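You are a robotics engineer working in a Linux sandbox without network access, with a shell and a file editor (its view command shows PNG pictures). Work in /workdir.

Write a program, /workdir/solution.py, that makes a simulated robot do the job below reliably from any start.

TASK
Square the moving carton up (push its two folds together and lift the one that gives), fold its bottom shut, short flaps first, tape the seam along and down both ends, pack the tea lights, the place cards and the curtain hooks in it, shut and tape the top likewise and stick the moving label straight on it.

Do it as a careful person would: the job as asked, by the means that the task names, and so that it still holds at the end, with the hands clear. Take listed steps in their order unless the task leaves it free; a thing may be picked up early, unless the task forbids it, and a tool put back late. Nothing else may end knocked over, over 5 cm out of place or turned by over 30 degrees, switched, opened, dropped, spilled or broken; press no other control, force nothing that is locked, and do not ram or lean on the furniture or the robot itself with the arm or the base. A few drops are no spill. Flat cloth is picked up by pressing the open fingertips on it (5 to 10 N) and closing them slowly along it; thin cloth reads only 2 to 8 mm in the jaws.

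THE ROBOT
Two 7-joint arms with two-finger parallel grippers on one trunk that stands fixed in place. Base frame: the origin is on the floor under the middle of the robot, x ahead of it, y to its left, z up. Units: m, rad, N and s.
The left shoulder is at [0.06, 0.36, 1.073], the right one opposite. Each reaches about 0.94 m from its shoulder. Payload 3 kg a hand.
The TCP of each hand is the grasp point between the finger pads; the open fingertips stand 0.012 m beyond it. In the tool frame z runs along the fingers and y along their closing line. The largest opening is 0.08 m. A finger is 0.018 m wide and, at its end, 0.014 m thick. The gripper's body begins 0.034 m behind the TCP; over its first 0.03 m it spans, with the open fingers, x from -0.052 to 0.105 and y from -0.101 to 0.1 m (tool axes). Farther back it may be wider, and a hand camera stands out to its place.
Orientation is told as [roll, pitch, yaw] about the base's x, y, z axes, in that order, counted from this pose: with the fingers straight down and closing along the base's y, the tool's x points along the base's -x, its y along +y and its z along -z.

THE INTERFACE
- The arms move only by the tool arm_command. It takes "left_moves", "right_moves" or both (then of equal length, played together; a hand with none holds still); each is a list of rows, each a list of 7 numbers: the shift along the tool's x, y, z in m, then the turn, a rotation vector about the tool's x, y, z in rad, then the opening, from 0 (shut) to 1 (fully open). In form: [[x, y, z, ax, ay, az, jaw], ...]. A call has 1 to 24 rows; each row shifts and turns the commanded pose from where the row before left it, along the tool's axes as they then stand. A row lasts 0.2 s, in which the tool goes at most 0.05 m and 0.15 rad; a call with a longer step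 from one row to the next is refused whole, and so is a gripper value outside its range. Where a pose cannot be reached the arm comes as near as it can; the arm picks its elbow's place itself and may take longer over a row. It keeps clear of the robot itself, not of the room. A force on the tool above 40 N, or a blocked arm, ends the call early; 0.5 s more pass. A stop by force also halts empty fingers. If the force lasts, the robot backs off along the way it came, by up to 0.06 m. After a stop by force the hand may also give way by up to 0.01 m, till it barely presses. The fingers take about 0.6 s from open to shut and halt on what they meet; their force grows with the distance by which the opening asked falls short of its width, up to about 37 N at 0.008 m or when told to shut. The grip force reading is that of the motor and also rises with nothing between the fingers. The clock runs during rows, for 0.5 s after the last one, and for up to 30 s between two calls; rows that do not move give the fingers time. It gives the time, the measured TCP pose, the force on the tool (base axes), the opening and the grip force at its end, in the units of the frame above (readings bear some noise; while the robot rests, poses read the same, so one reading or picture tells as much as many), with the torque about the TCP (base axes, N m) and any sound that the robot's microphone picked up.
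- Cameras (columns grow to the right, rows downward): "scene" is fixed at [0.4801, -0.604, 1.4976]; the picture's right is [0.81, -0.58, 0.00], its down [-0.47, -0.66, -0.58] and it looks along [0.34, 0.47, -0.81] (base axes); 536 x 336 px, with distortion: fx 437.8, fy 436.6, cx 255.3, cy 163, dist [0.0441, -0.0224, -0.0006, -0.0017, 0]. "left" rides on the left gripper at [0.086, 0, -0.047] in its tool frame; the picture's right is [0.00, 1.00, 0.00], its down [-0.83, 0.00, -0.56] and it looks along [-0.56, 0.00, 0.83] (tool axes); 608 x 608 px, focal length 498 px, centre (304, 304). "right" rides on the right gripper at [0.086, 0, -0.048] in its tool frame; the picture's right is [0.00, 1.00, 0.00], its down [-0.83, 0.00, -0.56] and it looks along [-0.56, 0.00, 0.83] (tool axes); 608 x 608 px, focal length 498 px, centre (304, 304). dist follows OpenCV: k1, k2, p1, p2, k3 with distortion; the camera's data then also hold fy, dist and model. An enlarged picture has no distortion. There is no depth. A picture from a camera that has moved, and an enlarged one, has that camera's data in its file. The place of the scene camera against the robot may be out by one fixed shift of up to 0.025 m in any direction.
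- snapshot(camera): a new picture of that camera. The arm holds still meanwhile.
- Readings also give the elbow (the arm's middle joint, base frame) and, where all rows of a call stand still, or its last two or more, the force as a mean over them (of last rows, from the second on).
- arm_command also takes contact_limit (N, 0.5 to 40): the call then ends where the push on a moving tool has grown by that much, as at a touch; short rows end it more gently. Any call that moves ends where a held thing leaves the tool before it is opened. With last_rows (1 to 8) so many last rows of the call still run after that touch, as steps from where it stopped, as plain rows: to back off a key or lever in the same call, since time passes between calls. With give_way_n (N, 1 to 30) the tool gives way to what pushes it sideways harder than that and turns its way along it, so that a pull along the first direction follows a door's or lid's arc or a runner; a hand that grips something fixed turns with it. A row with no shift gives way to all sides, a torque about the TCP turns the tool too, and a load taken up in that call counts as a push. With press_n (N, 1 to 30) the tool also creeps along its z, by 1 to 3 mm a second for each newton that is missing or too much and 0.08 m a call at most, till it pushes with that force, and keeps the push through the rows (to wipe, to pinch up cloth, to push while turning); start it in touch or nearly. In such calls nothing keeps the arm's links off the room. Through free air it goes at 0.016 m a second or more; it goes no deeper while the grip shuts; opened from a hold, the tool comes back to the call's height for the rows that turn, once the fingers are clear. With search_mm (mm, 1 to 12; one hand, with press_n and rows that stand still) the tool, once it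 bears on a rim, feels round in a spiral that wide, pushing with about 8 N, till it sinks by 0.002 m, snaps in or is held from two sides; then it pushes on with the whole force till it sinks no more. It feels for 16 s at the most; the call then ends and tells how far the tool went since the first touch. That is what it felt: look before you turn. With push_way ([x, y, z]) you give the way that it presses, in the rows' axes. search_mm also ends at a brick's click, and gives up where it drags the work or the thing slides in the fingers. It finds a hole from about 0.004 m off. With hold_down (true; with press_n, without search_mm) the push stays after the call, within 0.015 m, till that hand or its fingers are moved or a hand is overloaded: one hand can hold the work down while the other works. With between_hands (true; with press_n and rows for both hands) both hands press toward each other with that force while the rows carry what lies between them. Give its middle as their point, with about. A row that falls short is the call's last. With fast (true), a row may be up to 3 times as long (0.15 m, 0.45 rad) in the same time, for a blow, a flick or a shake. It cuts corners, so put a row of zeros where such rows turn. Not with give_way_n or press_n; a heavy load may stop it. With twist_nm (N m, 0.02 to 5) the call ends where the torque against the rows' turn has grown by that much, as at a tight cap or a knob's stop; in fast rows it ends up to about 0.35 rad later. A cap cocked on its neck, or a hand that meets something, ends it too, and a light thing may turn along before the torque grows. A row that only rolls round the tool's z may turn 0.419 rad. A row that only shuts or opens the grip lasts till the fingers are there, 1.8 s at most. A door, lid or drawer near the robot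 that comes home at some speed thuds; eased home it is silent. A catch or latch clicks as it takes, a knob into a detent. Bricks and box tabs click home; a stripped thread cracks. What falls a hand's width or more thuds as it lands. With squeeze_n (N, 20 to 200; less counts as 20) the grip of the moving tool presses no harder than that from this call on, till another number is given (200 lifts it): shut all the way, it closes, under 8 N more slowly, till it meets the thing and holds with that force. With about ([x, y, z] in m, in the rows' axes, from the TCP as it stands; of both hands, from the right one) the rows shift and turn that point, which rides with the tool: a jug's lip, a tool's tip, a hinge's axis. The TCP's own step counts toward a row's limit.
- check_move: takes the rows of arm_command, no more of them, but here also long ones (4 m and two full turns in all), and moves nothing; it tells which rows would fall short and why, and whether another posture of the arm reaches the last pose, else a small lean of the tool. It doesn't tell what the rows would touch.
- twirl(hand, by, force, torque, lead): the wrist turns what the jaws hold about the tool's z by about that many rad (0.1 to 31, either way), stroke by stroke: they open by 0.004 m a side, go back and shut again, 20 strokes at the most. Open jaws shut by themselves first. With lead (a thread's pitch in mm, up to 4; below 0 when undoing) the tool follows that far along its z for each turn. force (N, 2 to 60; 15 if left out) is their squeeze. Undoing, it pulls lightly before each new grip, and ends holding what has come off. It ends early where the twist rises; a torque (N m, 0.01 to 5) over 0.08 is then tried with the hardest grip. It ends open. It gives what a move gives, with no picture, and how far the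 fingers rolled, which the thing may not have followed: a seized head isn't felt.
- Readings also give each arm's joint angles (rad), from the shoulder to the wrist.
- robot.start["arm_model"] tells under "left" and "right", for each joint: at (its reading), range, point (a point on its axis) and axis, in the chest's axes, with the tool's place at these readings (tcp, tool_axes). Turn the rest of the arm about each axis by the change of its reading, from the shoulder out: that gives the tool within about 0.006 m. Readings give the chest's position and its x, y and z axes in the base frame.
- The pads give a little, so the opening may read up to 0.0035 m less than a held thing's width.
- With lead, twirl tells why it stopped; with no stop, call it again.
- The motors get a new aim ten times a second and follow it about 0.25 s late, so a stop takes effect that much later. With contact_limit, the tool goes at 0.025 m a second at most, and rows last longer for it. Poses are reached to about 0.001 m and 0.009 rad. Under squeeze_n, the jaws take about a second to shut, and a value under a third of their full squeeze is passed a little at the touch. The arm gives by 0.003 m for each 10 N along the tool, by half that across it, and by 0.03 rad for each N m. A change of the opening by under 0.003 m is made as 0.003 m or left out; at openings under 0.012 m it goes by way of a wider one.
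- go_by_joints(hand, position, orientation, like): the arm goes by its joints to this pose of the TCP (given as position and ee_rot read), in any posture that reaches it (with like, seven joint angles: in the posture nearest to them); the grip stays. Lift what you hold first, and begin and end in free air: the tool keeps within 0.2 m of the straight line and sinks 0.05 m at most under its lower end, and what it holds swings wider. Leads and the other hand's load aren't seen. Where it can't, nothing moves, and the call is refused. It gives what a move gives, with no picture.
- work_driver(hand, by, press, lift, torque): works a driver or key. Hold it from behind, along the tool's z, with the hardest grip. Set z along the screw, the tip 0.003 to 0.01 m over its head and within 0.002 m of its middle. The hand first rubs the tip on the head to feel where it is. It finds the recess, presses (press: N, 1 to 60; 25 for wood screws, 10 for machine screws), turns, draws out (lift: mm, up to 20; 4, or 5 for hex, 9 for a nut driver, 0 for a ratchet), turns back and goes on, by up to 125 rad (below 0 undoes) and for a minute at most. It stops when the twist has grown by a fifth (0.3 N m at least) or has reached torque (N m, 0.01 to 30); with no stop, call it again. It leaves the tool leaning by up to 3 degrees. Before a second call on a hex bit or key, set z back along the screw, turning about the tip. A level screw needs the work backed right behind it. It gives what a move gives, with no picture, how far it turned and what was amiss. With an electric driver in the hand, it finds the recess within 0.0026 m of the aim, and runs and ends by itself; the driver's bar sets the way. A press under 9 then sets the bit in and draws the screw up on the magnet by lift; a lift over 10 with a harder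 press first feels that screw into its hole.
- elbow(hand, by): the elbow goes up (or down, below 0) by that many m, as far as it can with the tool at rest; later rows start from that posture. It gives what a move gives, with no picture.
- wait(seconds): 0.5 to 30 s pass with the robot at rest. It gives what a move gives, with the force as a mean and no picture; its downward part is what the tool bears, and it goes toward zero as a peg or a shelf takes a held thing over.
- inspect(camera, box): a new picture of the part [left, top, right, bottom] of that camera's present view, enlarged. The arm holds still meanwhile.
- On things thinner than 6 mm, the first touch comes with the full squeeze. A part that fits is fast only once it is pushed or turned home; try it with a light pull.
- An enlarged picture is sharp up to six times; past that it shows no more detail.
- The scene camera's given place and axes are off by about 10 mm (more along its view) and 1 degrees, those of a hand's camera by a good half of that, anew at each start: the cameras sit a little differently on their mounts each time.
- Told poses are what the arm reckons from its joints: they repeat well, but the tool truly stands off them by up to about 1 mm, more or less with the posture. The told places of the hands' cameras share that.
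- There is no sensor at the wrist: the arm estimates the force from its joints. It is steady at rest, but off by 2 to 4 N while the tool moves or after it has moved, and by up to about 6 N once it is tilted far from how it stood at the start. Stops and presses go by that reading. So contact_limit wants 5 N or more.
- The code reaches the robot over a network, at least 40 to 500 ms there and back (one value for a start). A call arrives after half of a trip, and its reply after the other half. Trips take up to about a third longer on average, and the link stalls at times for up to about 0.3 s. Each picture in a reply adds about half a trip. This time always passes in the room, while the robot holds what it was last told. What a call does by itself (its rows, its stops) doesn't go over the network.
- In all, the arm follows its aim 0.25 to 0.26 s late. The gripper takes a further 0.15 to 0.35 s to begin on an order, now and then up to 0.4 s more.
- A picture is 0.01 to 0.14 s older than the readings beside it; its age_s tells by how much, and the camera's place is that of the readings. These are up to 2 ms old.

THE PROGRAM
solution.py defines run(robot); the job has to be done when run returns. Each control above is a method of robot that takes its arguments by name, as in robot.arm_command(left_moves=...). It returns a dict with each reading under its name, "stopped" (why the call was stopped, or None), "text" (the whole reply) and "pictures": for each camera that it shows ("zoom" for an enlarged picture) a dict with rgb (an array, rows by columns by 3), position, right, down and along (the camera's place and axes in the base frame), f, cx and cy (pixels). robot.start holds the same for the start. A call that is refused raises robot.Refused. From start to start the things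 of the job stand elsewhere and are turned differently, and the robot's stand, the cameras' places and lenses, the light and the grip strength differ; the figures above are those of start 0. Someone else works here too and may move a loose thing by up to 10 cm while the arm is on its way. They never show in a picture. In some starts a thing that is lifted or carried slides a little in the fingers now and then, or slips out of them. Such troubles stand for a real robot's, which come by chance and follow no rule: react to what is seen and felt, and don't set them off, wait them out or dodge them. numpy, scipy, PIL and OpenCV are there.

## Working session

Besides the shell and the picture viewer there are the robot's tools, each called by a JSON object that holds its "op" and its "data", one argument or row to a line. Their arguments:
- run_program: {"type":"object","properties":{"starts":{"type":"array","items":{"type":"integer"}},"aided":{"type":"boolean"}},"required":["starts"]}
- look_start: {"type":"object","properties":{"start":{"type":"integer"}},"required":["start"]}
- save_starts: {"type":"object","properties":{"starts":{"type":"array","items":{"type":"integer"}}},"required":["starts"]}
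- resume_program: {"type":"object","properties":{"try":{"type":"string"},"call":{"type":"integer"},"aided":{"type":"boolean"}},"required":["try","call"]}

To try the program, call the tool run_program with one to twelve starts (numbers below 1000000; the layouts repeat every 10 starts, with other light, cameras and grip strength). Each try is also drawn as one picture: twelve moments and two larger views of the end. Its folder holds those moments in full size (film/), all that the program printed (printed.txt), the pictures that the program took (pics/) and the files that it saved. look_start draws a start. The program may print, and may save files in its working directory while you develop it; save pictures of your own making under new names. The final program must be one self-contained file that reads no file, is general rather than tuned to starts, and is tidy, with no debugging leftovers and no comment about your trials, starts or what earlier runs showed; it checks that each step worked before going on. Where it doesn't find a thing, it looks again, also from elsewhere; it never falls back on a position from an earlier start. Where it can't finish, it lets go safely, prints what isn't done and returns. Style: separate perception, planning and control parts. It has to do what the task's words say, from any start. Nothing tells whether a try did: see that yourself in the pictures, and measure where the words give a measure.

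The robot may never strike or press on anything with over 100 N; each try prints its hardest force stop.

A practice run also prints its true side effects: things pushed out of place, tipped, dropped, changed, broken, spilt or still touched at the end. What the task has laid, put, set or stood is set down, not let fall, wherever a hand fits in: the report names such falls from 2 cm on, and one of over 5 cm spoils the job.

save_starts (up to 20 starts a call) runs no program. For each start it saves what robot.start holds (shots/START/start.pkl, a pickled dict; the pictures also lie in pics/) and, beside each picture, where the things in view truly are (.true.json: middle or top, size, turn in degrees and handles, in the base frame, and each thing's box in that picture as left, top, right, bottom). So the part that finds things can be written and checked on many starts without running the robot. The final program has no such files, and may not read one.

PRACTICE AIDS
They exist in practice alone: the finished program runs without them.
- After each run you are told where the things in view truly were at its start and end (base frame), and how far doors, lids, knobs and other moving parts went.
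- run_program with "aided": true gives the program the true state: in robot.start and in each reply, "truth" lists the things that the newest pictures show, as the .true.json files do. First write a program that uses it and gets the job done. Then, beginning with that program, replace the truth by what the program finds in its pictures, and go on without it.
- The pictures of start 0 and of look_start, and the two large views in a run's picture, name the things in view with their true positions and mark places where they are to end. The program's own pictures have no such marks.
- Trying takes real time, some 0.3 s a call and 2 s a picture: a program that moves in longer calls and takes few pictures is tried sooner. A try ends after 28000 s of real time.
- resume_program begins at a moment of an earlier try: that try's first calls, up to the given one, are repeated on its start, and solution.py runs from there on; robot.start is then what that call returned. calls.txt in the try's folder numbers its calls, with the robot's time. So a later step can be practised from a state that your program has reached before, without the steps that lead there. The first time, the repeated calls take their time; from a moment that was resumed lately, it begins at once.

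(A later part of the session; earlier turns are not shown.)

```bash
cd /workdir; cat dev/src/4_job.py
```

```text
# ---------------------------------------------------------------------------
# The job
# ---------------------------------------------------------------------------

# Viewpoints (target, azimuth, pitch, distance) that cover the table between them.
SURVEY = [{'left': ((0.76, 0.10, 0.76), 0, 58, 0.52), 'right': ((0.76, -0.42, 0.76), -35, 55, 0.48)},
          {'left': ((0.76, 0.12, 0.76), 40, 55, 0.45), 'right': ((0.78, -0.34, 0.76), 0, 56, 0.55)},
          {'left': ((0.70, 0.13, 0.76), 0, 60, 0.29), 'right': ((0.80, -0.50, 0.76), 0, 60, 0.29)},
          {'left': ((0.74, 0.02, 0.76), -50, 70, 0.46), 'right': ((0.74, -0.25, 0.76), 50, 70, 0.48)},
          {'left': ((0.86, -0.05, 0.80), -20, 45, 0.52), 'right': ((0.86, -0.28, 0.80), 20, 45, 0.52)},
          {'left': ((0.78, -0.05, 0.76), -55, 44, 0.55), 'right': ((0.78, -0.25, 0.76), 55, 44, 0.55)}]
LOOKOUTS = (55, 47), (35, 55), (70, 55)  # azimuth and pitch
ASIDE = shift(0.45, 0.5, 1.15) @ down(-X)
SAFE_HEIGHT = TABLE + 0.32
SPLAYED = {LEFT: -28, RIGHT: -28}
SHUT = dict.fromkeys(FLAPS, 90)
SETTING_TIME = 20  # s: a fold that is held springs back less
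ATTEMPTS = 6


def ensure(condition, complaint):
    if not condition:
        raise Trouble(complaint)


class Job:
    """The steps of the job. Each checks its outcome and can be begun again after a mishap."""

    def __init__(self, robot):
        self.arms = Arms(robot)
        self.mount = {hand: np.eye(4) for hand in HANDS}
        self.scene = self.flat = self.carton = None
        self.work = self.standing_spot = self.gun_home = self.gun_aside = None
        self.gun_grip = GUN_GRIP
        self.taken = {}  # for each hand that holds a thing, the pose at which it can put it back
        self.packed = {}  # the packs in the carton and their sizes as they lie
        self.has_label = False
        self.failures = 0

    def steps(self):
        def closing(side):
            return [(f'fold the far short {side} flap', partial(self.crease, FAR)),
                    (f'fold the near short {side} flap', partial(self.crease, NEAR)),
                    (f'catch the short {side} flaps under a long one', self.tuck_short_flaps),
                    (f'fold the long {side} flaps', self.fold_long_flaps),
                    (f'tape the {side}', self.tape)]

        return [('look round', self.survey),
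                ('make room for the carton', self.make_room),
                ('square the carton up', self.square_up),
                ('bring the carton to the working place', partial(self.keep_at_work, 0.012)),
                *closing('bottom'),
                ('lay the tape gun aside', lambda: self.lay_gun(self.gun_aside)),
                ('turn the carton over', self.turn_over),
                ('spread the long flaps', self.splay),
                *((f'pack the {name}', partial(self.pack, name)) for name in PACK_SIZES),
                *closing('top'),
                ('put the tape gun back', lambda: self.lay_gun(self.gun_home)),
                ('stick the label on', self.label)]

    def do(self):
        steps = self.steps()
        for index, (name, step) in enumerate(steps):
            if not self.persist(name, step):
                self.give_up()
                print('Not done:', '; '.join(name for name, _ in steps[index:]))
                return
        print('The carton is packed, taped and labelled.')

    def persist(self, name, step):
        """Do a step, going back to a safe start after each mishap; tell whether it worked."""
        self.failures = 0
        while self.failures < ATTEMPTS:
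            try:
                if self.failures:
                    self.recover()
                    if self.carton:
                        self.see_carton()
                step()
                return True
            except Trouble as trouble:
                print(f'Could not {name}: {trouble}')
                self.failures += 1
                self.has_label &= not isinstance(trouble, Slipped)
        return False

    def recover(self):
        """Bring both hands clear of everything and put back what they still hold, except for the label."""
        arms = self.arms
        for hand in HANDS:
            with suppress(Trouble):
                if norm(arms.force(hand)) > 15:
                    arms.move(**{hand: frame(0.01 * unit(arms.force(hand))) @ arms.aim[hand]}, speed=0.005, slack=None)
            with suppress(Trouble):
                if hand not in self.taken:
                    arms.grip(hand, np.clip((arms.gap(hand) + 0.016) / OPENING, arms.jaw[hand], 1))
                    arms.move(**{hand: arms.aim[hand] @ shift(z=-0.025)}, speed=0.01, slack=0.05)
        for hand in HANDS:
            with suppress(Trouble):
                lift = max(SAFE_HEIGHT - arms.aim[hand][2, 3], 0)
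                arms.move(**{hand: raised(arms.aim[hand], lift)}, speed=0.02, slack=0.05)
        for hand, pose in list(self.taken.items()):
            with suppress(Trouble):
                if arms.gap(hand) > 0.005:
                    self.set_down(hand, pose)
                elif not self.has_label:
                    del self.taken[hand]

    def give_up(self):
        self.recover()
        for hand, pose in list(self.taken.items()):
            with suppress(Trouble):
                self.set_down(hand, pose)

    # -- looking

    def look(self, *hands, scale=1.0):
        state = {hand: (self.arms.pose(hand), self.arms.gap(hand)) for hand in HANDS}
        return [View(self.arms.picture(hand), hand, state, self.mount[hand], scale) for hand in hands or HANDS]

    def seek(self, finder, target, hands=HANDS):
        """Look for a thing from one lookout after another, till the finder finds it."""
        complaint = 'no lookout is within reach'
        for lookout in LOOKOUTS:
            try:
                with suppress(OutOfReach):
                    for hand in hands[::-1]:
                        self.arms.swing(hand, vantage(hand, target, *lookout))
                    return finder(self.look(*hands))
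            except NotSeen as miss:
                complaint = str(miss)
        raise NotSeen(complaint)

    def at_work(self, finder, hands=HANDS):
        return self.seek(finder, place(self.work) + 0.14 * Z, hands)

    def see_carton(self, flaps=None):
        """Find the carton again, some of its flaps being expected at new angles."""
        self.carton = self.at_work(partial(find_carton, guess=self.carton.folded(flaps or {})))
        return self.carton

    def glance(self, held_flaps):
        """Find the carton's place again with the left camera, while the right hand is at work."""
        found = self.at_work(partial(find_carton, guess=self.carton.folded(held_flaps)), ['left'])
        self.carton = replace(found, upper=self.carton.upper)

    def survey(self):
        views = []
        for spots in SURVEY:
            self.arms.together([{hand: viewpoint(target, azimuth - 5 * SIDE[hand] * self.failures, pitch, distance)
                                 for hand, (target, azimuth, pitch, distance) in spots.items()}], hold=1)
            views += self.look()
        self.mount, self.scene, self.flat = find_all(views)
        self.work = plan_work_place(self.scene)
        self.standing_spot = plan_standing_spot(self.work, self.scene)

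    # -- taking and setting down

    def take(self, hand, name, least, most):
        """Shut the fingers on a thing whose thickness lies between two bounds."""
        ensure(least <= self.arms.grip(hand, 0.0) <= most, f'the fingers missed the {name}')
        self.taken[hand] = self.arms.aim[hand]

    def let_go(self, hand, room=0.02):
        self.arms.grip(hand, min((self.arms.gap(hand) + room) / OPENING, 1))
        del self.taken[hand]

    def set_down(self, hand, pose):
        arms = self.arms
        above = raised(pose, np.clip(arms.aim[hand][2, 3] - pose[2, 3], 0.02, 0.26))
        way = turning_way(hand, arms.aim[hand], above) if arms.aim[hand][2, 2] < -0.7 else [above]
        arms.move(**{hand: [*way, raised(pose, 0.02)]}, speed=0.025, turn_speed=6)
        arms.move(**{hand: raised(pose, -0.002)}, speed=0.005, hold=1, contact_limit=10)
        self.let_go(hand)
        arms.move(**{hand: raised(pose, 0.2)}, slack=0.02)

    # -- squaring up

    def see_flat(self):
        self.flat = self.seek(lambda views: find(views, 'flat carton', self.flat, 0.12, 20), place(self.flat))

    def drag_flat(self, goal):
        arms, press = self.arms, shift(z=0.014) @ down(-X)
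        arms.swing('right', raised(self.flat @ press, 0.15))
        arms.move(right=raised(self.flat @ press, 0.02), jaws={'right': 1.0})
        arms.move(right=self.flat @ press, speed=0.005, hold=6, press_n=8)
        held = inv(self.flat) @ arms.aim['right']
        arms.move(right=goal @ held, speed=0.008, turn_speed=2.5, press_n=8)
        arms.move(right=raised(arms.aim['right'], 0.15), speed=0.02)
        self.flat = goal

    def make_room(self):
        """Slide the gun aside and the flat carton to where both hands get at its folds."""
        self.see_flat()
        goal = plan_flat_place(self.flat, self.scene)
        self.gun_aside = plan_gun_place(self.scene, [self.flat, goal], self.standing_spot, self.work)
        if apart(self.gun_aside, self.scene.gun)[0] > 0.005:
            self.lay_gun(self.gun_aside, 0.004)
            self.see_flat()
        for _ in range(3):
            if min(flat_margins(self.flat, self.scene)) > -0.007:
                return
            self.drag_flat(goal)
            self.see_flat()
        ensure(min(flat_margins(self.flat, self.scene)) > -0.012, 'the hands would not get at the folds')

    def pinch_flat(self):
        """Push the two folds together and lift the one that gives."""
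        arms, flat, wide = self.arms, self.flat, FLAT_WIDTH + 0.011
        for hand, pose in flat_grip(flat, wide + 0.01, height=0.14).items():
            arms.swing(hand, pose)
        arms.together([flat_grip(flat, wide, height=0.016)], speed=0.03, jaws={'left': 0.6, 'right': 0.0}, hold=3)
        arms.trim()
        found = find(self.look(scale=0.5), 'flat carton', flat, 0.01, 3, least=0.28)
        ensure(abs(apply(inv(flat), place(found))[1]) < 0.007, 'it has been moved')
        arms.lower(**flat_grip(flat, wide))
        arms.together([flat_grip(flat, SQUEEZED)], speed=0.003)
        arms.require_squeeze(7)
        arms.together([flat_grip(flat, PINCHED, lift=0.085)], speed=0.003)

    def open_and_stand(self):
        """Open the pinched carton past square, lift it, roll it onto its flaps and set it down."""
        arms, flat, spot = self.arms, self.flat, self.standing_spot
        path = [rocking_grip(flat, *station) for station in OPENING_STATIONS]
        for part in (path[:5], path[5:8], path[8:]):
            arms.together(part, speed=0.008, turn_speed=3, hold=1)
        arms.require_squeeze(5)
        firm = diagonal(OVERFOLD) - FIRM
        middle = flat @ shift(y=np.mean([apply(inv(flat), place(pose))[1] for pose in path[-1].values()]))
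        arms.together([level_grip(middle, 0.2, firm, 0)], speed=0.008, turn_speed=3)
        arms.together([level_grip(spot, ROLLING_HEIGHT, firm, 0)], speed=0.015, turn_speed=4)
        arms.together([level_grip(spot, ROLLING_HEIGHT, firm, roll) for roll in span(10, 90, 10)], turn_speed=5)
        arms.together([level_grip(spot, STANDING + 0.003, firm)], speed=0.012, hold=2)
        self.carton = Carton(spot @ shift(z=STANDING) @ rz(51), corner=100)
        arms.together([level_grip(spot, STANDING + 0.001, RELEASED)], speed=0.008, hold=2)
        arms.together([level_grip(spot, STANDING + 0.06, RELEASED + 0.01),
                       level_grip(spot, STANDING + 0.2, RELEASED + 0.03, 60)], slack=0.05)

    def square_up(self):
        if self.carton is None:
            if self.failures:
                self.make_room()
            self.pinch_flat()
            self.open_and_stand()
        ensure(abs(self.see_carton().corner - 90) < 20, 'it does not stay square')

    def keep_at_work(self, slack):
        """If the carton stands off the working place, slide it there by its right flap."""
        arms = self.arms
        goal = raised(self.work, self.carton.pose[2, 3] - TABLE)
        for slides_left in (3, 2, 1, 0):
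            carton = self.carton
            distance, angle = apart(carton.pose, goal)
            if distance < slack and angle < 300 * slack:
                return
            ensure(slides_left, 'the carton does not stay at the working place')
            grip = carton.flap_box(RIGHT).pose @ shift(z=0.015) @ down(-X)
            arms.move(right=[grip @ shift(z=-0.09), grip], jaws={'right': 0.5})
            arms.grip('right', 0.0)
            held = inv(carton.pose) @ grip
            arms.move(right=[between(carton.pose, goal, share) @ held for share in span(0, 1, 0.15)],
                      speed=0.015, turn_speed=4.5, hold=2)
            self.carton = replace(carton, pose=goal)
            arms.grip('right', 0.5)
            arms.move(right=arms.aim['right'] @ shift(z=-0.1))
            self.see_carton()

    # -- flaps

    def crease(self, flap):
        approach, arc = crease_path(self.carton, flap)
        self.arms.move(right=approach, jaws={'right': 0.0})
        self.arms.move(right=arc, speed=0.008)
        self.arms.wait(SETTING_TIME)
        self.arms.move(right=raised(arc[-1], 0.15), speed=0.025)
        ensure(self.see_carton({flap: 59}).upper[flap] > 45, 'it stands up again')

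    def tuck_short_flaps(self):
        """Hold the short flaps down and catch them under the left long flap."""
        self.keep_at_work(0.025)
        arms, face = self.arms, self.carton.face
        arms.move(right=[short_flap_hold(face, 0.15), short_flap_hold(face, 0.06)], jaws={'right': 1.0})
        arms.move(right=short_flap_hold(face), speed=0.008, hold=2)
        self.glance({NEAR: 90, FAR: 90})
        face = self.carton.face
        approach = beside_long_flap(face, 'left')
        push = [long_flap_push(face, 'left', angle) for angle in span(self.carton.upper[LEFT] - 10, 75, 5)]
        arms.move(left=approach, jaws={'left': 0.0})
        arms.move(left=push, speed=0.008)
        arms.wait(SETTING_TIME)
        arms.move(left=[long_flap_push(face, 'left', angle) for angle in (45, 20)] + approach[::-1], speed=0.02)
        arms.move(right=[fingertips(face, 0, -0.015, 0.03, -27), fingertips(face, 0, -0.025, 0.15, -27)], speed=0.02)
        ensure(self.see_carton({NEAR: 86, FAR: 86, LEFT: 38}).upper[LEFT] > 25, 'the long flap stands up again')

    def fold_long_flaps(self):
        """Press the left long flap flat, which holds the carton, and push the right one over."""
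        if self.carton.upper[RIGHT] < 20:
            self.keep_at_work(0.02)
        arms, face, (left, right) = self.arms, self.carton.face, self.carton.upper[LEFT:]
        above = [raised(long_flap_press(face, left, 0.03), 0.08), long_flap_press(face, left, 0.015)]
        press = [long_flap_press(face, angle) for angle in span(left, 90, 5)]
< truncated lines 302-319 >
...+ 90, 58, 0.36))
            return find(self.look('right'), 'tape gun', gun, 0.12, 30)

        self.arms.grip('right', 0.8)
        try:
            self.scene.gun = close_up()
        except NotSeen:
            hub = apply(self.scene.gun, (*ROLL_CENTRE, 0))
            self.scene.gun = self.seek(lambda views: find_stray_gun(views, hub), hub, ['right'])
            self.scene.gun = close_up()

    def take_gun(self):
        arms, grip = self.arms, self.scene.gun @ GUN_GRIP
        arms.move(right=[raised(grip, 0.15), raised(grip, 0.05)])
        arms.lower(right=grip)
        self.take('right', 'tape gun', 0.019, 0.025)
        self.gun_grip = GUN_GRIP
        if self.gun_home is None:
            self.gun_home = self.scene.gun
        arms.move(right=raised(grip, 0.02), speed=0.005)

    def lay_gun(self, goal, slack=0.02):
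        """Lay the gun down at a place, from the hand or from where it lies."""
        def lies_within(limit):
            self.see_gun()
            distance, angle = apart(self.scene.gun @ GUN_GRIP, goal @ GUN_GRIP)
            return distance < limit and angle < 10

        if 'right' not in self.taken:
            if lies_within(slack):
                return
            self.take_gun()
        self.scene.gun = goal
        self.set_down('right', goal @ self.gun_grip)
        ensure(lies_within(0.02), 'it does not lie in its place')

    def gun(self, *station):
        return gun_at(self.carton.face, *station) @ self.gun_grip

    def check_gun_grip(self):
        """Look from the left at how the gun sits in the right hand, and allow for it."""
        arms = self.arms
        arms.grip('left', 1.0)
        arms.swing('left', viewpoint(apply(self.carton.face, (0.08, 0, 0.11)), -42, 29, 0.42))
        self.gun_grip = inv(find_held_gun(self.look('left'), arms.pose('right') @ inv(GUN_GRIP))) @ arms.pose('right')
        self.taken['right'] = self.scene.gun @ self.gun_grip
        distance, angle = apart(self.gun_grip, GUN_GRIP)
        ensure(distance < 0.015 and angle < 12, 'the gun has slid too far in the fingers')

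    # -- taping

    def draw_gun(self, stations):
        """Roll the gun through some stations and tell what was heard."""
        self.arms.move(right=[self.gun(*station) for station in stations], speed=0.004, turn_speed=3, hold=1, slack=None)
        return self.arms.listen()

    def start_tape(self):
        """While the left hand holds the long flaps shut, roll the tape up the far end and onto the seam."""
        arms, face = self.arms, self.carton.face
        first = min(*self.carton.upper[LEFT:], 42)
        arms.move(left=[shift(y=0.08) @ long_flap_hold(face, first, 0.07)[0], long_flap_hold(face, first, 0.05),
                        long_flap_hold(face, first, 0.012)])
        arms.move(left=[long_flap_hold(face, angle) for angle in span(first, 90, 8)] + [long_flap_hold(face, 90, -0.008)],
                  speed=0.005, hold=2)
        arms.move(right=[self.gun(*station) for station in TAPE_APPROACH], speed=0.02)
        self.draw_gun(TAPE_START)
        sounds = [self.draw_gun(stroke) for stroke in (*TAPE_FAR_END, TAPE_FAR_EDGE)]
        arms.move(left=[long_flap_hold(face, 90, 0.05), shift(y=0.1) @ long_flap_hold(face, 90, 0.12)[0]], speed=0.03)
        return sounds

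    def finish_tape(self):
        """While the left hand holds the carton, roll the tape along the seam and down the near end, and part it."""
        arms, face = self.arms, self.carton.face
        arms.move(left=[shift(y=0.08) @ side_hold(face, 0.1), side_hold(face, 0.02)], jaws={'left': 1.0})
        arms.move(left=side_hold(face, -0.009), speed=0.005, hold=2)
        sounds = [self.draw_gun(stroke) for stroke in TAPE_SEAM]
        sounds.append(self.draw_gun(TAPE_NEAR_EDGE).replace('rip', '') + self.draw_gun(TAPE_NEAR_END))
        self.draw_gun(TAPE_STOP)
        arms.move(right=[self.gun(*station) for station in TAPE_PARTING], speed=0.012, hold=2)
        ensure('snap' in arms.listen(), 'the tape did not part')
        arms.move(left=[side_hold(face, 0.03), shift(y=0.08) @ side_hold(face, 0.1)])
        return sounds

    def tape(self):
        """The tape rips off the roll wherever it sticks, and snaps where the strip ends."""
        arms = self.arms
        self.see_gun()
        self.take_gun()
        arms.move(right=raised(arms.aim['right'], 0.18), speed=0.025)
        arms.move(right=[shift(y=-0.15) @ self.gun(0.08, 0.12, 40), self.gun(END + 0.012, 0.08, 75),
                         self.gun(END + 0.012, 0.08, UPRIGHT)], speed=0.03, turn_speed=6, hold=1)
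        self.check_gun_grip()
        self.glance({})
        sounds = self.start_tape()
        with suppress(NotSeen):
            self.glance(SHUT)
        sounds += self.finish_tape()
        self.carton = self.carton.folded(SHUT)
        arms.move(right=shift(y=-0.2) @ self.gun(0.0, 0.08, 40), speed=0.03, slack=0.02)
        arms.swing('right', raised(arms.aim['right'], 0.02))
        ensure(all('rip' in heard and 'snap' not in heard for heard in sounds), 'the strip did not stick all the way')
        self.glance({})
        self.at_work(lambda views: find(views, 'tape', self.carton.top, 0.012, 2), ['left'])

    # -- turning over

    def roll_twice(self):
        """Two quarter turns between both hands; the carton rests on its end in between."""
        arms, work, tight = self.arms, self.work, -0.006
        ground = self.carton.pose @ shift(z=-STANDING)
        arms.together([wall_grip(ground, 0, *offsets) for offsets in ((0.1, 0.04), (0, 0.03), (0, 0.008))],
                      jaws=dict.fromkeys(HANDS, 0.5))
        arms.together([wall_grip(ground, 0, 0, tight)], speed=0.005, hold=2)
        arms.require_squeeze(7)
        arms.together([wall_grip(ground, 0, 0.012, tight), wall_grip(work, 0, 0.012, tight)], speed=0.01)
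        arms.together([wall_grip(work, roll, 0.012, tight) for roll in span(10, 90, 10)] + [wall_grip(work, 90, 0, tight)],
                      speed=0.01, turn_speed=6, hold=2)
        arms.together([wall_grip(work, 90, 0, 0.012)], speed=0.01)
        arms.together([wall_grip(work, 90, 0, 0.012, True)])
        arms.together([wall_grip(work, 90, 0, tight, True)], speed=0.005, hold=2)
        arms.require_squeeze(7)
        arms.together([wall_grip(work, roll, 0.012, tight, True) for roll in span(90, 180, 10)], speed=0.01, turn_speed=6)
        self.carton = Carton(work @ shift(z=CLOSED), self.carton.corner, lower=self.carton.upper)
        arms.together([wall_grip(work, 180, 0, tight, True)], speed=0.005, hold=2)
        arms.together([wall_grip(work, 180, 0, 0.02, True)], speed=0.01)
        arms.together([wall_grip(work, 180, 0.18, 0.04, True)])

    def turn_over(self):
        if not any(self.see_carton().lower):
            self.roll_twice()
            self.see_carton()

    # -- packing

    def splay(self):
        """Bend the long flaps outward, so that the hand fits into the carton."""
        self.bring_near('tea lights')
        arms, face = self.arms, self.see_carton().face
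        arms.together([splay_grip(face, *spot) for spot in ((0.1, 0.16), (0.055, 0.11), (0.055, 0.06))],
                      jaws=dict.fromkeys(HANDS, 0.0))
        arms.together([splay_grip(face, *spot) for spot in ((0.08, 0.06), (0.10, 0.056), (0.115, 0.048), (0.128, 0.036))],
                      speed=0.01, hold=2)
        arms.together([splay_grip(face, 0.10, 0.06), splay_grip(face, 0.10, 0.16)], speed=0.02)
        ensure(max(self.see_carton(SPLAYED).upper[LEFT:]) < -15, 'they spring back')

    def see_packs(self, wanted):
        """Find the wanted pack again, and the others as far as they show."""
        packs, board, others = self.scene.packs, self.scene.board, [feeder_box(self.scene.label), *self.carton.boxes()]

        def near_their_places(views):
            for name in packs.keys() - {wanted}:
                with suppress(NotSeen):
                    packs[name] = find_pack(views, name, packs[name], 0.12, 90, others)
            return require_footing(find_pack(views, wanted, packs[wanted], 0.12, 90, others), board)

        middle = apply(board.pose, (-0.09, 0, 0))
        try:
            packs[wanted] = self.seek(near_their_places, middle, ['left'])
        except NotSeen:
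            middle = (middle + place(self.work)) / 2
            packs[wanted] = self.seek(lambda views: find_stray_pack(views, wanted, middle, board, others), middle)

    def pick(self, name, hand, pose):
        """Take a pack, after a look from close above, and make sure that it sits in the grip as planned."""
        arms, seen = self.arms, self.scene.packs[name]
        if hand == 'right':
            arms.swing('left', ASIDE)
        else:
            arms.swing('right', vantage('right', place(self.work) + 0.14 * Z, *LOOKOUTS[0]))
        arms.swing(hand, raised(pose, 0.22))
        arms.move(**{hand: raised(pose, 0.085)}, jaws={hand: 1.0}, hold=1)
        pack = self.scene.packs[name] = find_pack(self.look(hand, scale=0.4), name, seen, 0.06, 45, ())
        ensure(apart(pack.pose, seen.pose)[0] < 0.012, f'the {name} have been moved')
        pose, width = pack.pose @ inv(seen.pose) @ pose, pack.size[1]
        arms.move(**{hand: (raised(pose, 0.04), (width + 0.02) / OPENING)}, speed=0.015)
        arms.lower(**{hand: pose})
        self.take(hand, name, width - 0.004, width + 0.003 + 0.02 * abs(pose[2, 1]))
        held = find_gripped_pack(self.look(hand, scale=0.25), name, pack)
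        ensure(abs(apply(inv(pack.pose), place(held))[0]) < 0.012, f'the {name} are off the middle of the grip')

    def bring_near(self, name):
        """See to it that the right hand can take a pack from beside the spread flaps, and tell that grasp."""
        for relays_left in (2, 1, 0):
            self.see_packs(name)
            others, flaps = self.scene.obstacles(without=name), self.carton.folded(SPLAYED).boxes()
            grasp = plan_grasp(STOWING_GRASPS, self.scene.packs[name], others + flaps)
            if grasp:
                return grasp
            grasp = plan_grasp(ALL_GRASPS, self.scene.packs[name], others + self.carton.boxes(), 0.003 - 0.002 * self.failures)
            ensure(grasp and relays_left, f'the hands cannot get at the {name}')
            self.pick(name, *grasp)
            hand, pack = grasp[0], self.scene.packs[name]
            goal = plan_relay(hand, pack, self.taken[hand], self.scene.board, others[1:] + flaps)
            self.arms.move(**{hand: raised(self.taken[hand], 0.11)}, speed=0.025)
            self.set_down(hand, goal.pose @ inv(pack.pose) @ self.taken[hand])
            self.scene.packs[name] = goal

    def stow(self, name, under):
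        arms, size = self.arms, self.scene.packs[name].size
        path = stow_path(self.carton, size, under)
        above = raised(self.taken['right'], path[0][2, 3] - self.taken['right'][2, 3])
        arms.move(right=[above, *turning_way('right', above, path[0])], speed=0.03, turn_speed=6)
        arms.move(right=path[1:], speed=0.01, turn_speed=4.5, hold=1)
        self.let_go('right', 0.009)
        arms.move(right=[path[-1] @ shift(z=-0.018), *path[-3::-1]], speed=0.015, turn_speed=6)

    def lies_inside(self, name, under):
        """Whether the pack shows in the carton, at its near end or on the pile in its middle."""
        size = self.scene.packs[name].size
        spot = shift(-0.065 if under is None else 0, 0, PLY / 2 - SHORT_HINGE + (under or 0) + size[2] / 2)
        guess = Box(self.carton.pose @ spot @ rz(90), size)
        with suppress(NotSeen):
            return bool(self.at_work(lambda views: find_pack(views, name, guess, 0.07, 90, self.carton.boxes())))
        return False

    def pack(self, name):
        """The first pack goes to the near end; the others are piled up in the middle, where the hand fits."""
        under = sum(size[2] - 0.002 for size in list(self.packed.values())[1:]) if self.packed else None
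        if not (self.failures and self.lies_inside(name, under)):
            self.pick(name, *self.bring_near(name))
            self.stow(name, under)
            self.see_carton()
            ensure(self.lies_inside(name, under), 'they do not show in the carton')
        self.packed[name] = self.scene.packs.pop(name).size

    # -- labelling

    def peel_label(self):
        arms = self.arms
        arms.move(left=viewpoint(place(self.scene.label), -20 - 10 * self.failures, 46, 0.3), jaws={'left': 1.0}, hold=1)
        self.scene.label = find(self.look('left', scale=0.7), 'label', self.scene.label, 0.1, 25)
        end = self.scene.label @ shift(-LABEL_SIZE[0] / 2)
        arms.move(left=[label_grip(end, -0.025, 0.1), label_grip(end, -0.025, 0)], jaws={'left': 0.35})
        arms.move(left=label_grip(end, 0.011, 0), speed=0.01)
        arms.move(left=(label_grip(end, 0.011, 0.006), 0.0), speed=0.002)
        self.take('left', 'label', 0.0001, 0.012)
        self.has_label = True
        arms.move(left=label_grip(end, 0.068, 0.115, 48), speed=0.005)
        arms.move(left=label_grip(end, 0.0, 0.2), speed=0.025)

    def lay_label(self, surface):
        """Lay the label's free end down, pin it with the right hand and let the other end go."""
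        arms = self.arms
        arms.move(left=[label_grip(surface, 0.006, 0.14), label_grip(surface, 0.006, 0.095)], speed=0.025, hold=2)
        arms.swing('right', label_dab(surface @ shift(y=-0.2), 0.05, 0.1))
        arms.move(left=[label_grip(surface, *spot) for spot in LABEL_LAYING], speed=0.005, hold=2)
        arms.move(right=[label_dab(surface, 0.05, 0.05), label_dab(surface, 0.03, 0.01)], jaws={'right': 0.4}, speed=0.03)
        arms.move(right=label_dab(surface, 0.03, -0.004), speed=0.004, hold=2)
        del self.taken['left']
        self.has_label = False
        arms.move(left=[(label_grip(surface, -0.037, 0.026), 0.1), (label_grip(surface, -0.036, 0.03), 0.2)],
                  speed=0.005, hold=3)
        arms.move(left=label_grip(surface, -0.065, 0.03), speed=0.003)
        arms.move(left=[shift(y=0.15) @ label_grip(surface, -0.065, 0.04), shift(y=0.22) @ label_grip(surface, -0.065, 0.14)],
                  speed=0.03)
        arms.swing('left', ASIDE)

    def press_label(self, surface):
        arms = self.arms
        for x in (0.045, 0.015, -0.015, -0.045):
            arms.move(right=[raised(arms.aim['right'], 0.012), label_dab(surface, x, 0.008)], speed=0.015)
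            arms.move(right=label_dab(surface, x, -0.004), speed=0.004, hold=1)
        arms.move(right=raised(arms.aim['right'], 0.15))

    def label(self):
        surface = self.see_carton().top @ shift(y=0.04)
        if not self.has_label:
            self.peel_label()
        self.lay_label(surface)
        self.press_label(surface)
        stuck = self.at_work(lambda views: find(views, 'label', surface, 0.04, 20))
        if apart(stuck, surface)[1] > 5:
            print('The label is not quite straight.')


def run(robot):
    Job(robot).do()
```

```bash
cd /workdir; sed -n 300,322p dev/src/4_job.py; cut -c1-260 runs/096_start82/log.txt | sed -n 35,70p; ls runs/096_start82 runs/096_start82/film; sed -n 135,175p runs/096_start82/calls.txt | cut -c1-200
```

```text
        above = [raised(long_flap_press(face, left, 0.03), 0.08), long_flap_press(face, left, 0.015)]
        press = [long_flap_press(face, angle) for angle in span(left, 90, 5)]
        arms.move(left=above, jaws={'left': 0.6})
        arms.move(left=press + [long_flap_press(face, 90, -0.0025)], speed=0.006, hold=2)
        face = face @ shift(-0.02)
        approach = beside_long_flap(face, 'right')
        arms.move(right=approach, jaws={'right': 0.0})
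        arms.move(right=[long_flap_push(face, 'right', angle) for angle in span(right - 10, 88, 5)], speed=0.008)
        arms.wait(SETTING_TIME)
        arms.move(right=[long_flap_push(face, 'right', angle) for angle in (60, 45, 25)] + approach[::-1], speed=0.02)
        arms.move(left=press[::-2] + above[::-1], speed=0.015)
        ensure(min(self.see_carton({LEFT: 50, RIGHT: 50}).upper[LEFT:]) > 40, 'they stand up again')

    # -- the tape gun

    def see_gun(self):
        """Look at the gun from close by, after searching the table if it is not where it was."""
        def close_up():
            gun = self.scene.gun
            self.arms.swing('right', viewpoint(apply(gun, (-0.05, -0.13, 0)), heading(gun) + 90, 58, 0.36))
            return find(self.look('right'), 'tape gun', gun, 0.12, 30)

        self.arms.grip('right', 0.8)
   #103 tuck_short_flaps:1677  r F[0 1 7] e[ 0 -1  1] 
   #104 tuck_short_flaps:1678  l F[3 1 4] e[1 1 4] 
  carton p31,32 s0.61 (0.643 -0.289 0.871|-4) moved (-5 -19 -0.1) c91 [86 86 38 -1] err (2 -1 0.5) c-1 [-2, 2, 0, 0] tilt 90
== 7 fold the long bottom flaps (call 112, 305 s)
   #114 keep_at_work:1648  gap 0.0031 
  carton p33,34 s0.61 (0.648 -0.241 0.871|-4) moved (-2 -1 0.5) c91 [86 86 38  1] err (2 -1 0.5) c-0 [-2, 2, 0, 1] tilt 90
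   #125 fold_long_flaps:1696  r F[ 0 -1  7] e[1 0 2] 
  carton p35,36 s0.60 (0.647 -0.243 0.871|-4) moved (-1 -2 0.9) c91 [86 86 51 47] err (2 -0 0.4) c-1 [-2, -2, -1, -2] tilt 90
== 8 tape the bottom (call 133, 378 s)
  tape gun p37 r0.12 s0.82 moved (1 1 0.3) err (2 2 0.5)
   #139 take:1550  gap 0.0218 
  held gun p38 s0.38 NOTSEEN true [ -0.   -6.3 -24.2] -0.3
Could not tape the bottom: the tape gun cannot be seen
   !! #152 the right hand fell short by 0.496 m and 60 degrees ['_check_arrival:1338', 'set_down:1561', 'recover:1494'] [ 0.4 -0.1  0.3  1.9  0.   0.9 -0. ] [-0.4  0.4  0.4  2.   0.6  1.   0.3]
  carton p39,40 s0.25 NOTSEEN err (36 -142 -2.6) c+1 [-1, -1, 0, -2] tilt 57
  carton p41,42 s0.20 NOTSEEN err (36 -142 -2.6) c+1 [-1, -1, 0, -2] tilt 57
  carton p43,44 s0.24 NOTSEEN err (36 -142 -2.6) c+1 [-1, -1, 0, -2] tilt 57
Could not tape the bottom: the carton cannot be seen
   !! #170 the arm stopped: stopped in row 14 (right hand): the force on the tool passed its limit at 40 N (the readings are from after the stop); the commanded  ['set_down:1561', 'recover:1494'] [ 0.6  0.5  0.1  0.9 -0.   1.8 -0.5] [ 0.1  1.2 -0.8  1.3  1.1  
  carton p45,46 s0.21 NOTSEEN err (36 -142 -2.6) c+1 [-1, -1, 0, -2] tilt 57
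  carton p47,48 s0.21 NOTSEEN err (36 -142 -2.6) c+1 [-1, -1, 0, -2] tilt 57
  carton p49,50 s0.25 NOTSEEN err (36 -142 -2.6) c+1 [-1, -1, 0, -2] tilt 57
Could not tape the bottom: the carton cannot be seen
   #189 set_down:1562  TOUCH 
  carton p51,52 s0.27 NOTSEEN err (36 -142 -2.6) c+1 [-1, -1, 0, -2] tilt 57
  carton p53,54 s0.19 NOTSEEN err (36 -142 -2.6) c+1 [-1, -1, 0, -2] tilt 57
  carton p55,56 s0.31 NOTSEEN err (36 -142 -2.6) c+1 [-1, -1, 0, -2] tilt 57
Could not tape the bottom: the carton cannot be seen
  carton p57,58 s0.27 NOTSEEN err (36 -142 -2.6) c+1 [-1, -1, 0, -2] tilt 57
  carton p59,60 s0.21 NOTSEEN err (36 -142 -2.6) c+1 [-1, -1, 0, -2] tilt 57
  carton p61,62 s0.30 NOTSEEN err (36 -142 -2.6) c+1 [-1, -1, 0, -2] tilt 57
Could not tape the bottom: the carton cannot be seen
  carton p63,64 s0.30 NOTSEEN err (36 -142 -2.6) c+1 [-1, -1, 0, -2] tilt 57
  carton p65,66 s0.21 NOTSEEN err (36 -142 -2.6) c+1 [-1, -1, 0, -2] tilt 57
  carton p67,68 s0.32 NOTSEEN err (36 -142 -2.6) c+1 [-1, -1, 0, -2] tilt 57
Could not tape the bottom: the carton cannot be seen
runs/096_start82:
calls.txt
film
film.png
log.txt
pics
printed.txt
rec.pkl
solution.py

runs/096_start82/film:
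00_0s.png
01_33s.png
02_50s.png
03_75s.png
04_100s.png
05_131s.png
06_155s.png
07_215s.png
08_305s.png
09_401s.png
10_476s.png
11_564s.png
135 382.6 s go_by_joints
136 382.9 s snapshot
137 385.2 s arm_command
138 388.1 s arm_command
139 390.0 s arm_command
140 391.7 s arm_command
141 394.1 s arm_command
142 397.8 s arm_command
143 401.3 s arm_command
144 403.2 s arm_command
145 404.6 s go_by_joints
146 404.8 s snapshot
147 406.5 s arm_command
148 407.8 s arm_command
149 408.7 s arm_command
150 409.6 s arm_command
151 412.3 s arm_command
152 416.2 s arm_command
153 419.1 s go_by_joints
154 420.5 s go_by_joints
155 420.7 s snapshot
156 421.0 s snapshot
157 424.8 s go_by_joints
158 426.6 s go_by_joints
159 426.8 s snapshot
160 427.1 s snapshot
161 431.2 s go_by_joints
162 433.1 s go_by_joints
163 433.3 s snapshot
164 433.6 s snapshot
165 436.7 s arm_command
166 438.0 s arm_command
167 438.9 s arm_command
168 439.8 s arm_command
169 443.3 s arm_command
170 447.0 s arm_command
171 450.8 s go_by_joints
172 453.0 s go_by_joints
173 453.2 s snapshot
174 453.5 s snapshot
175 457.2 s go_by_joints
```

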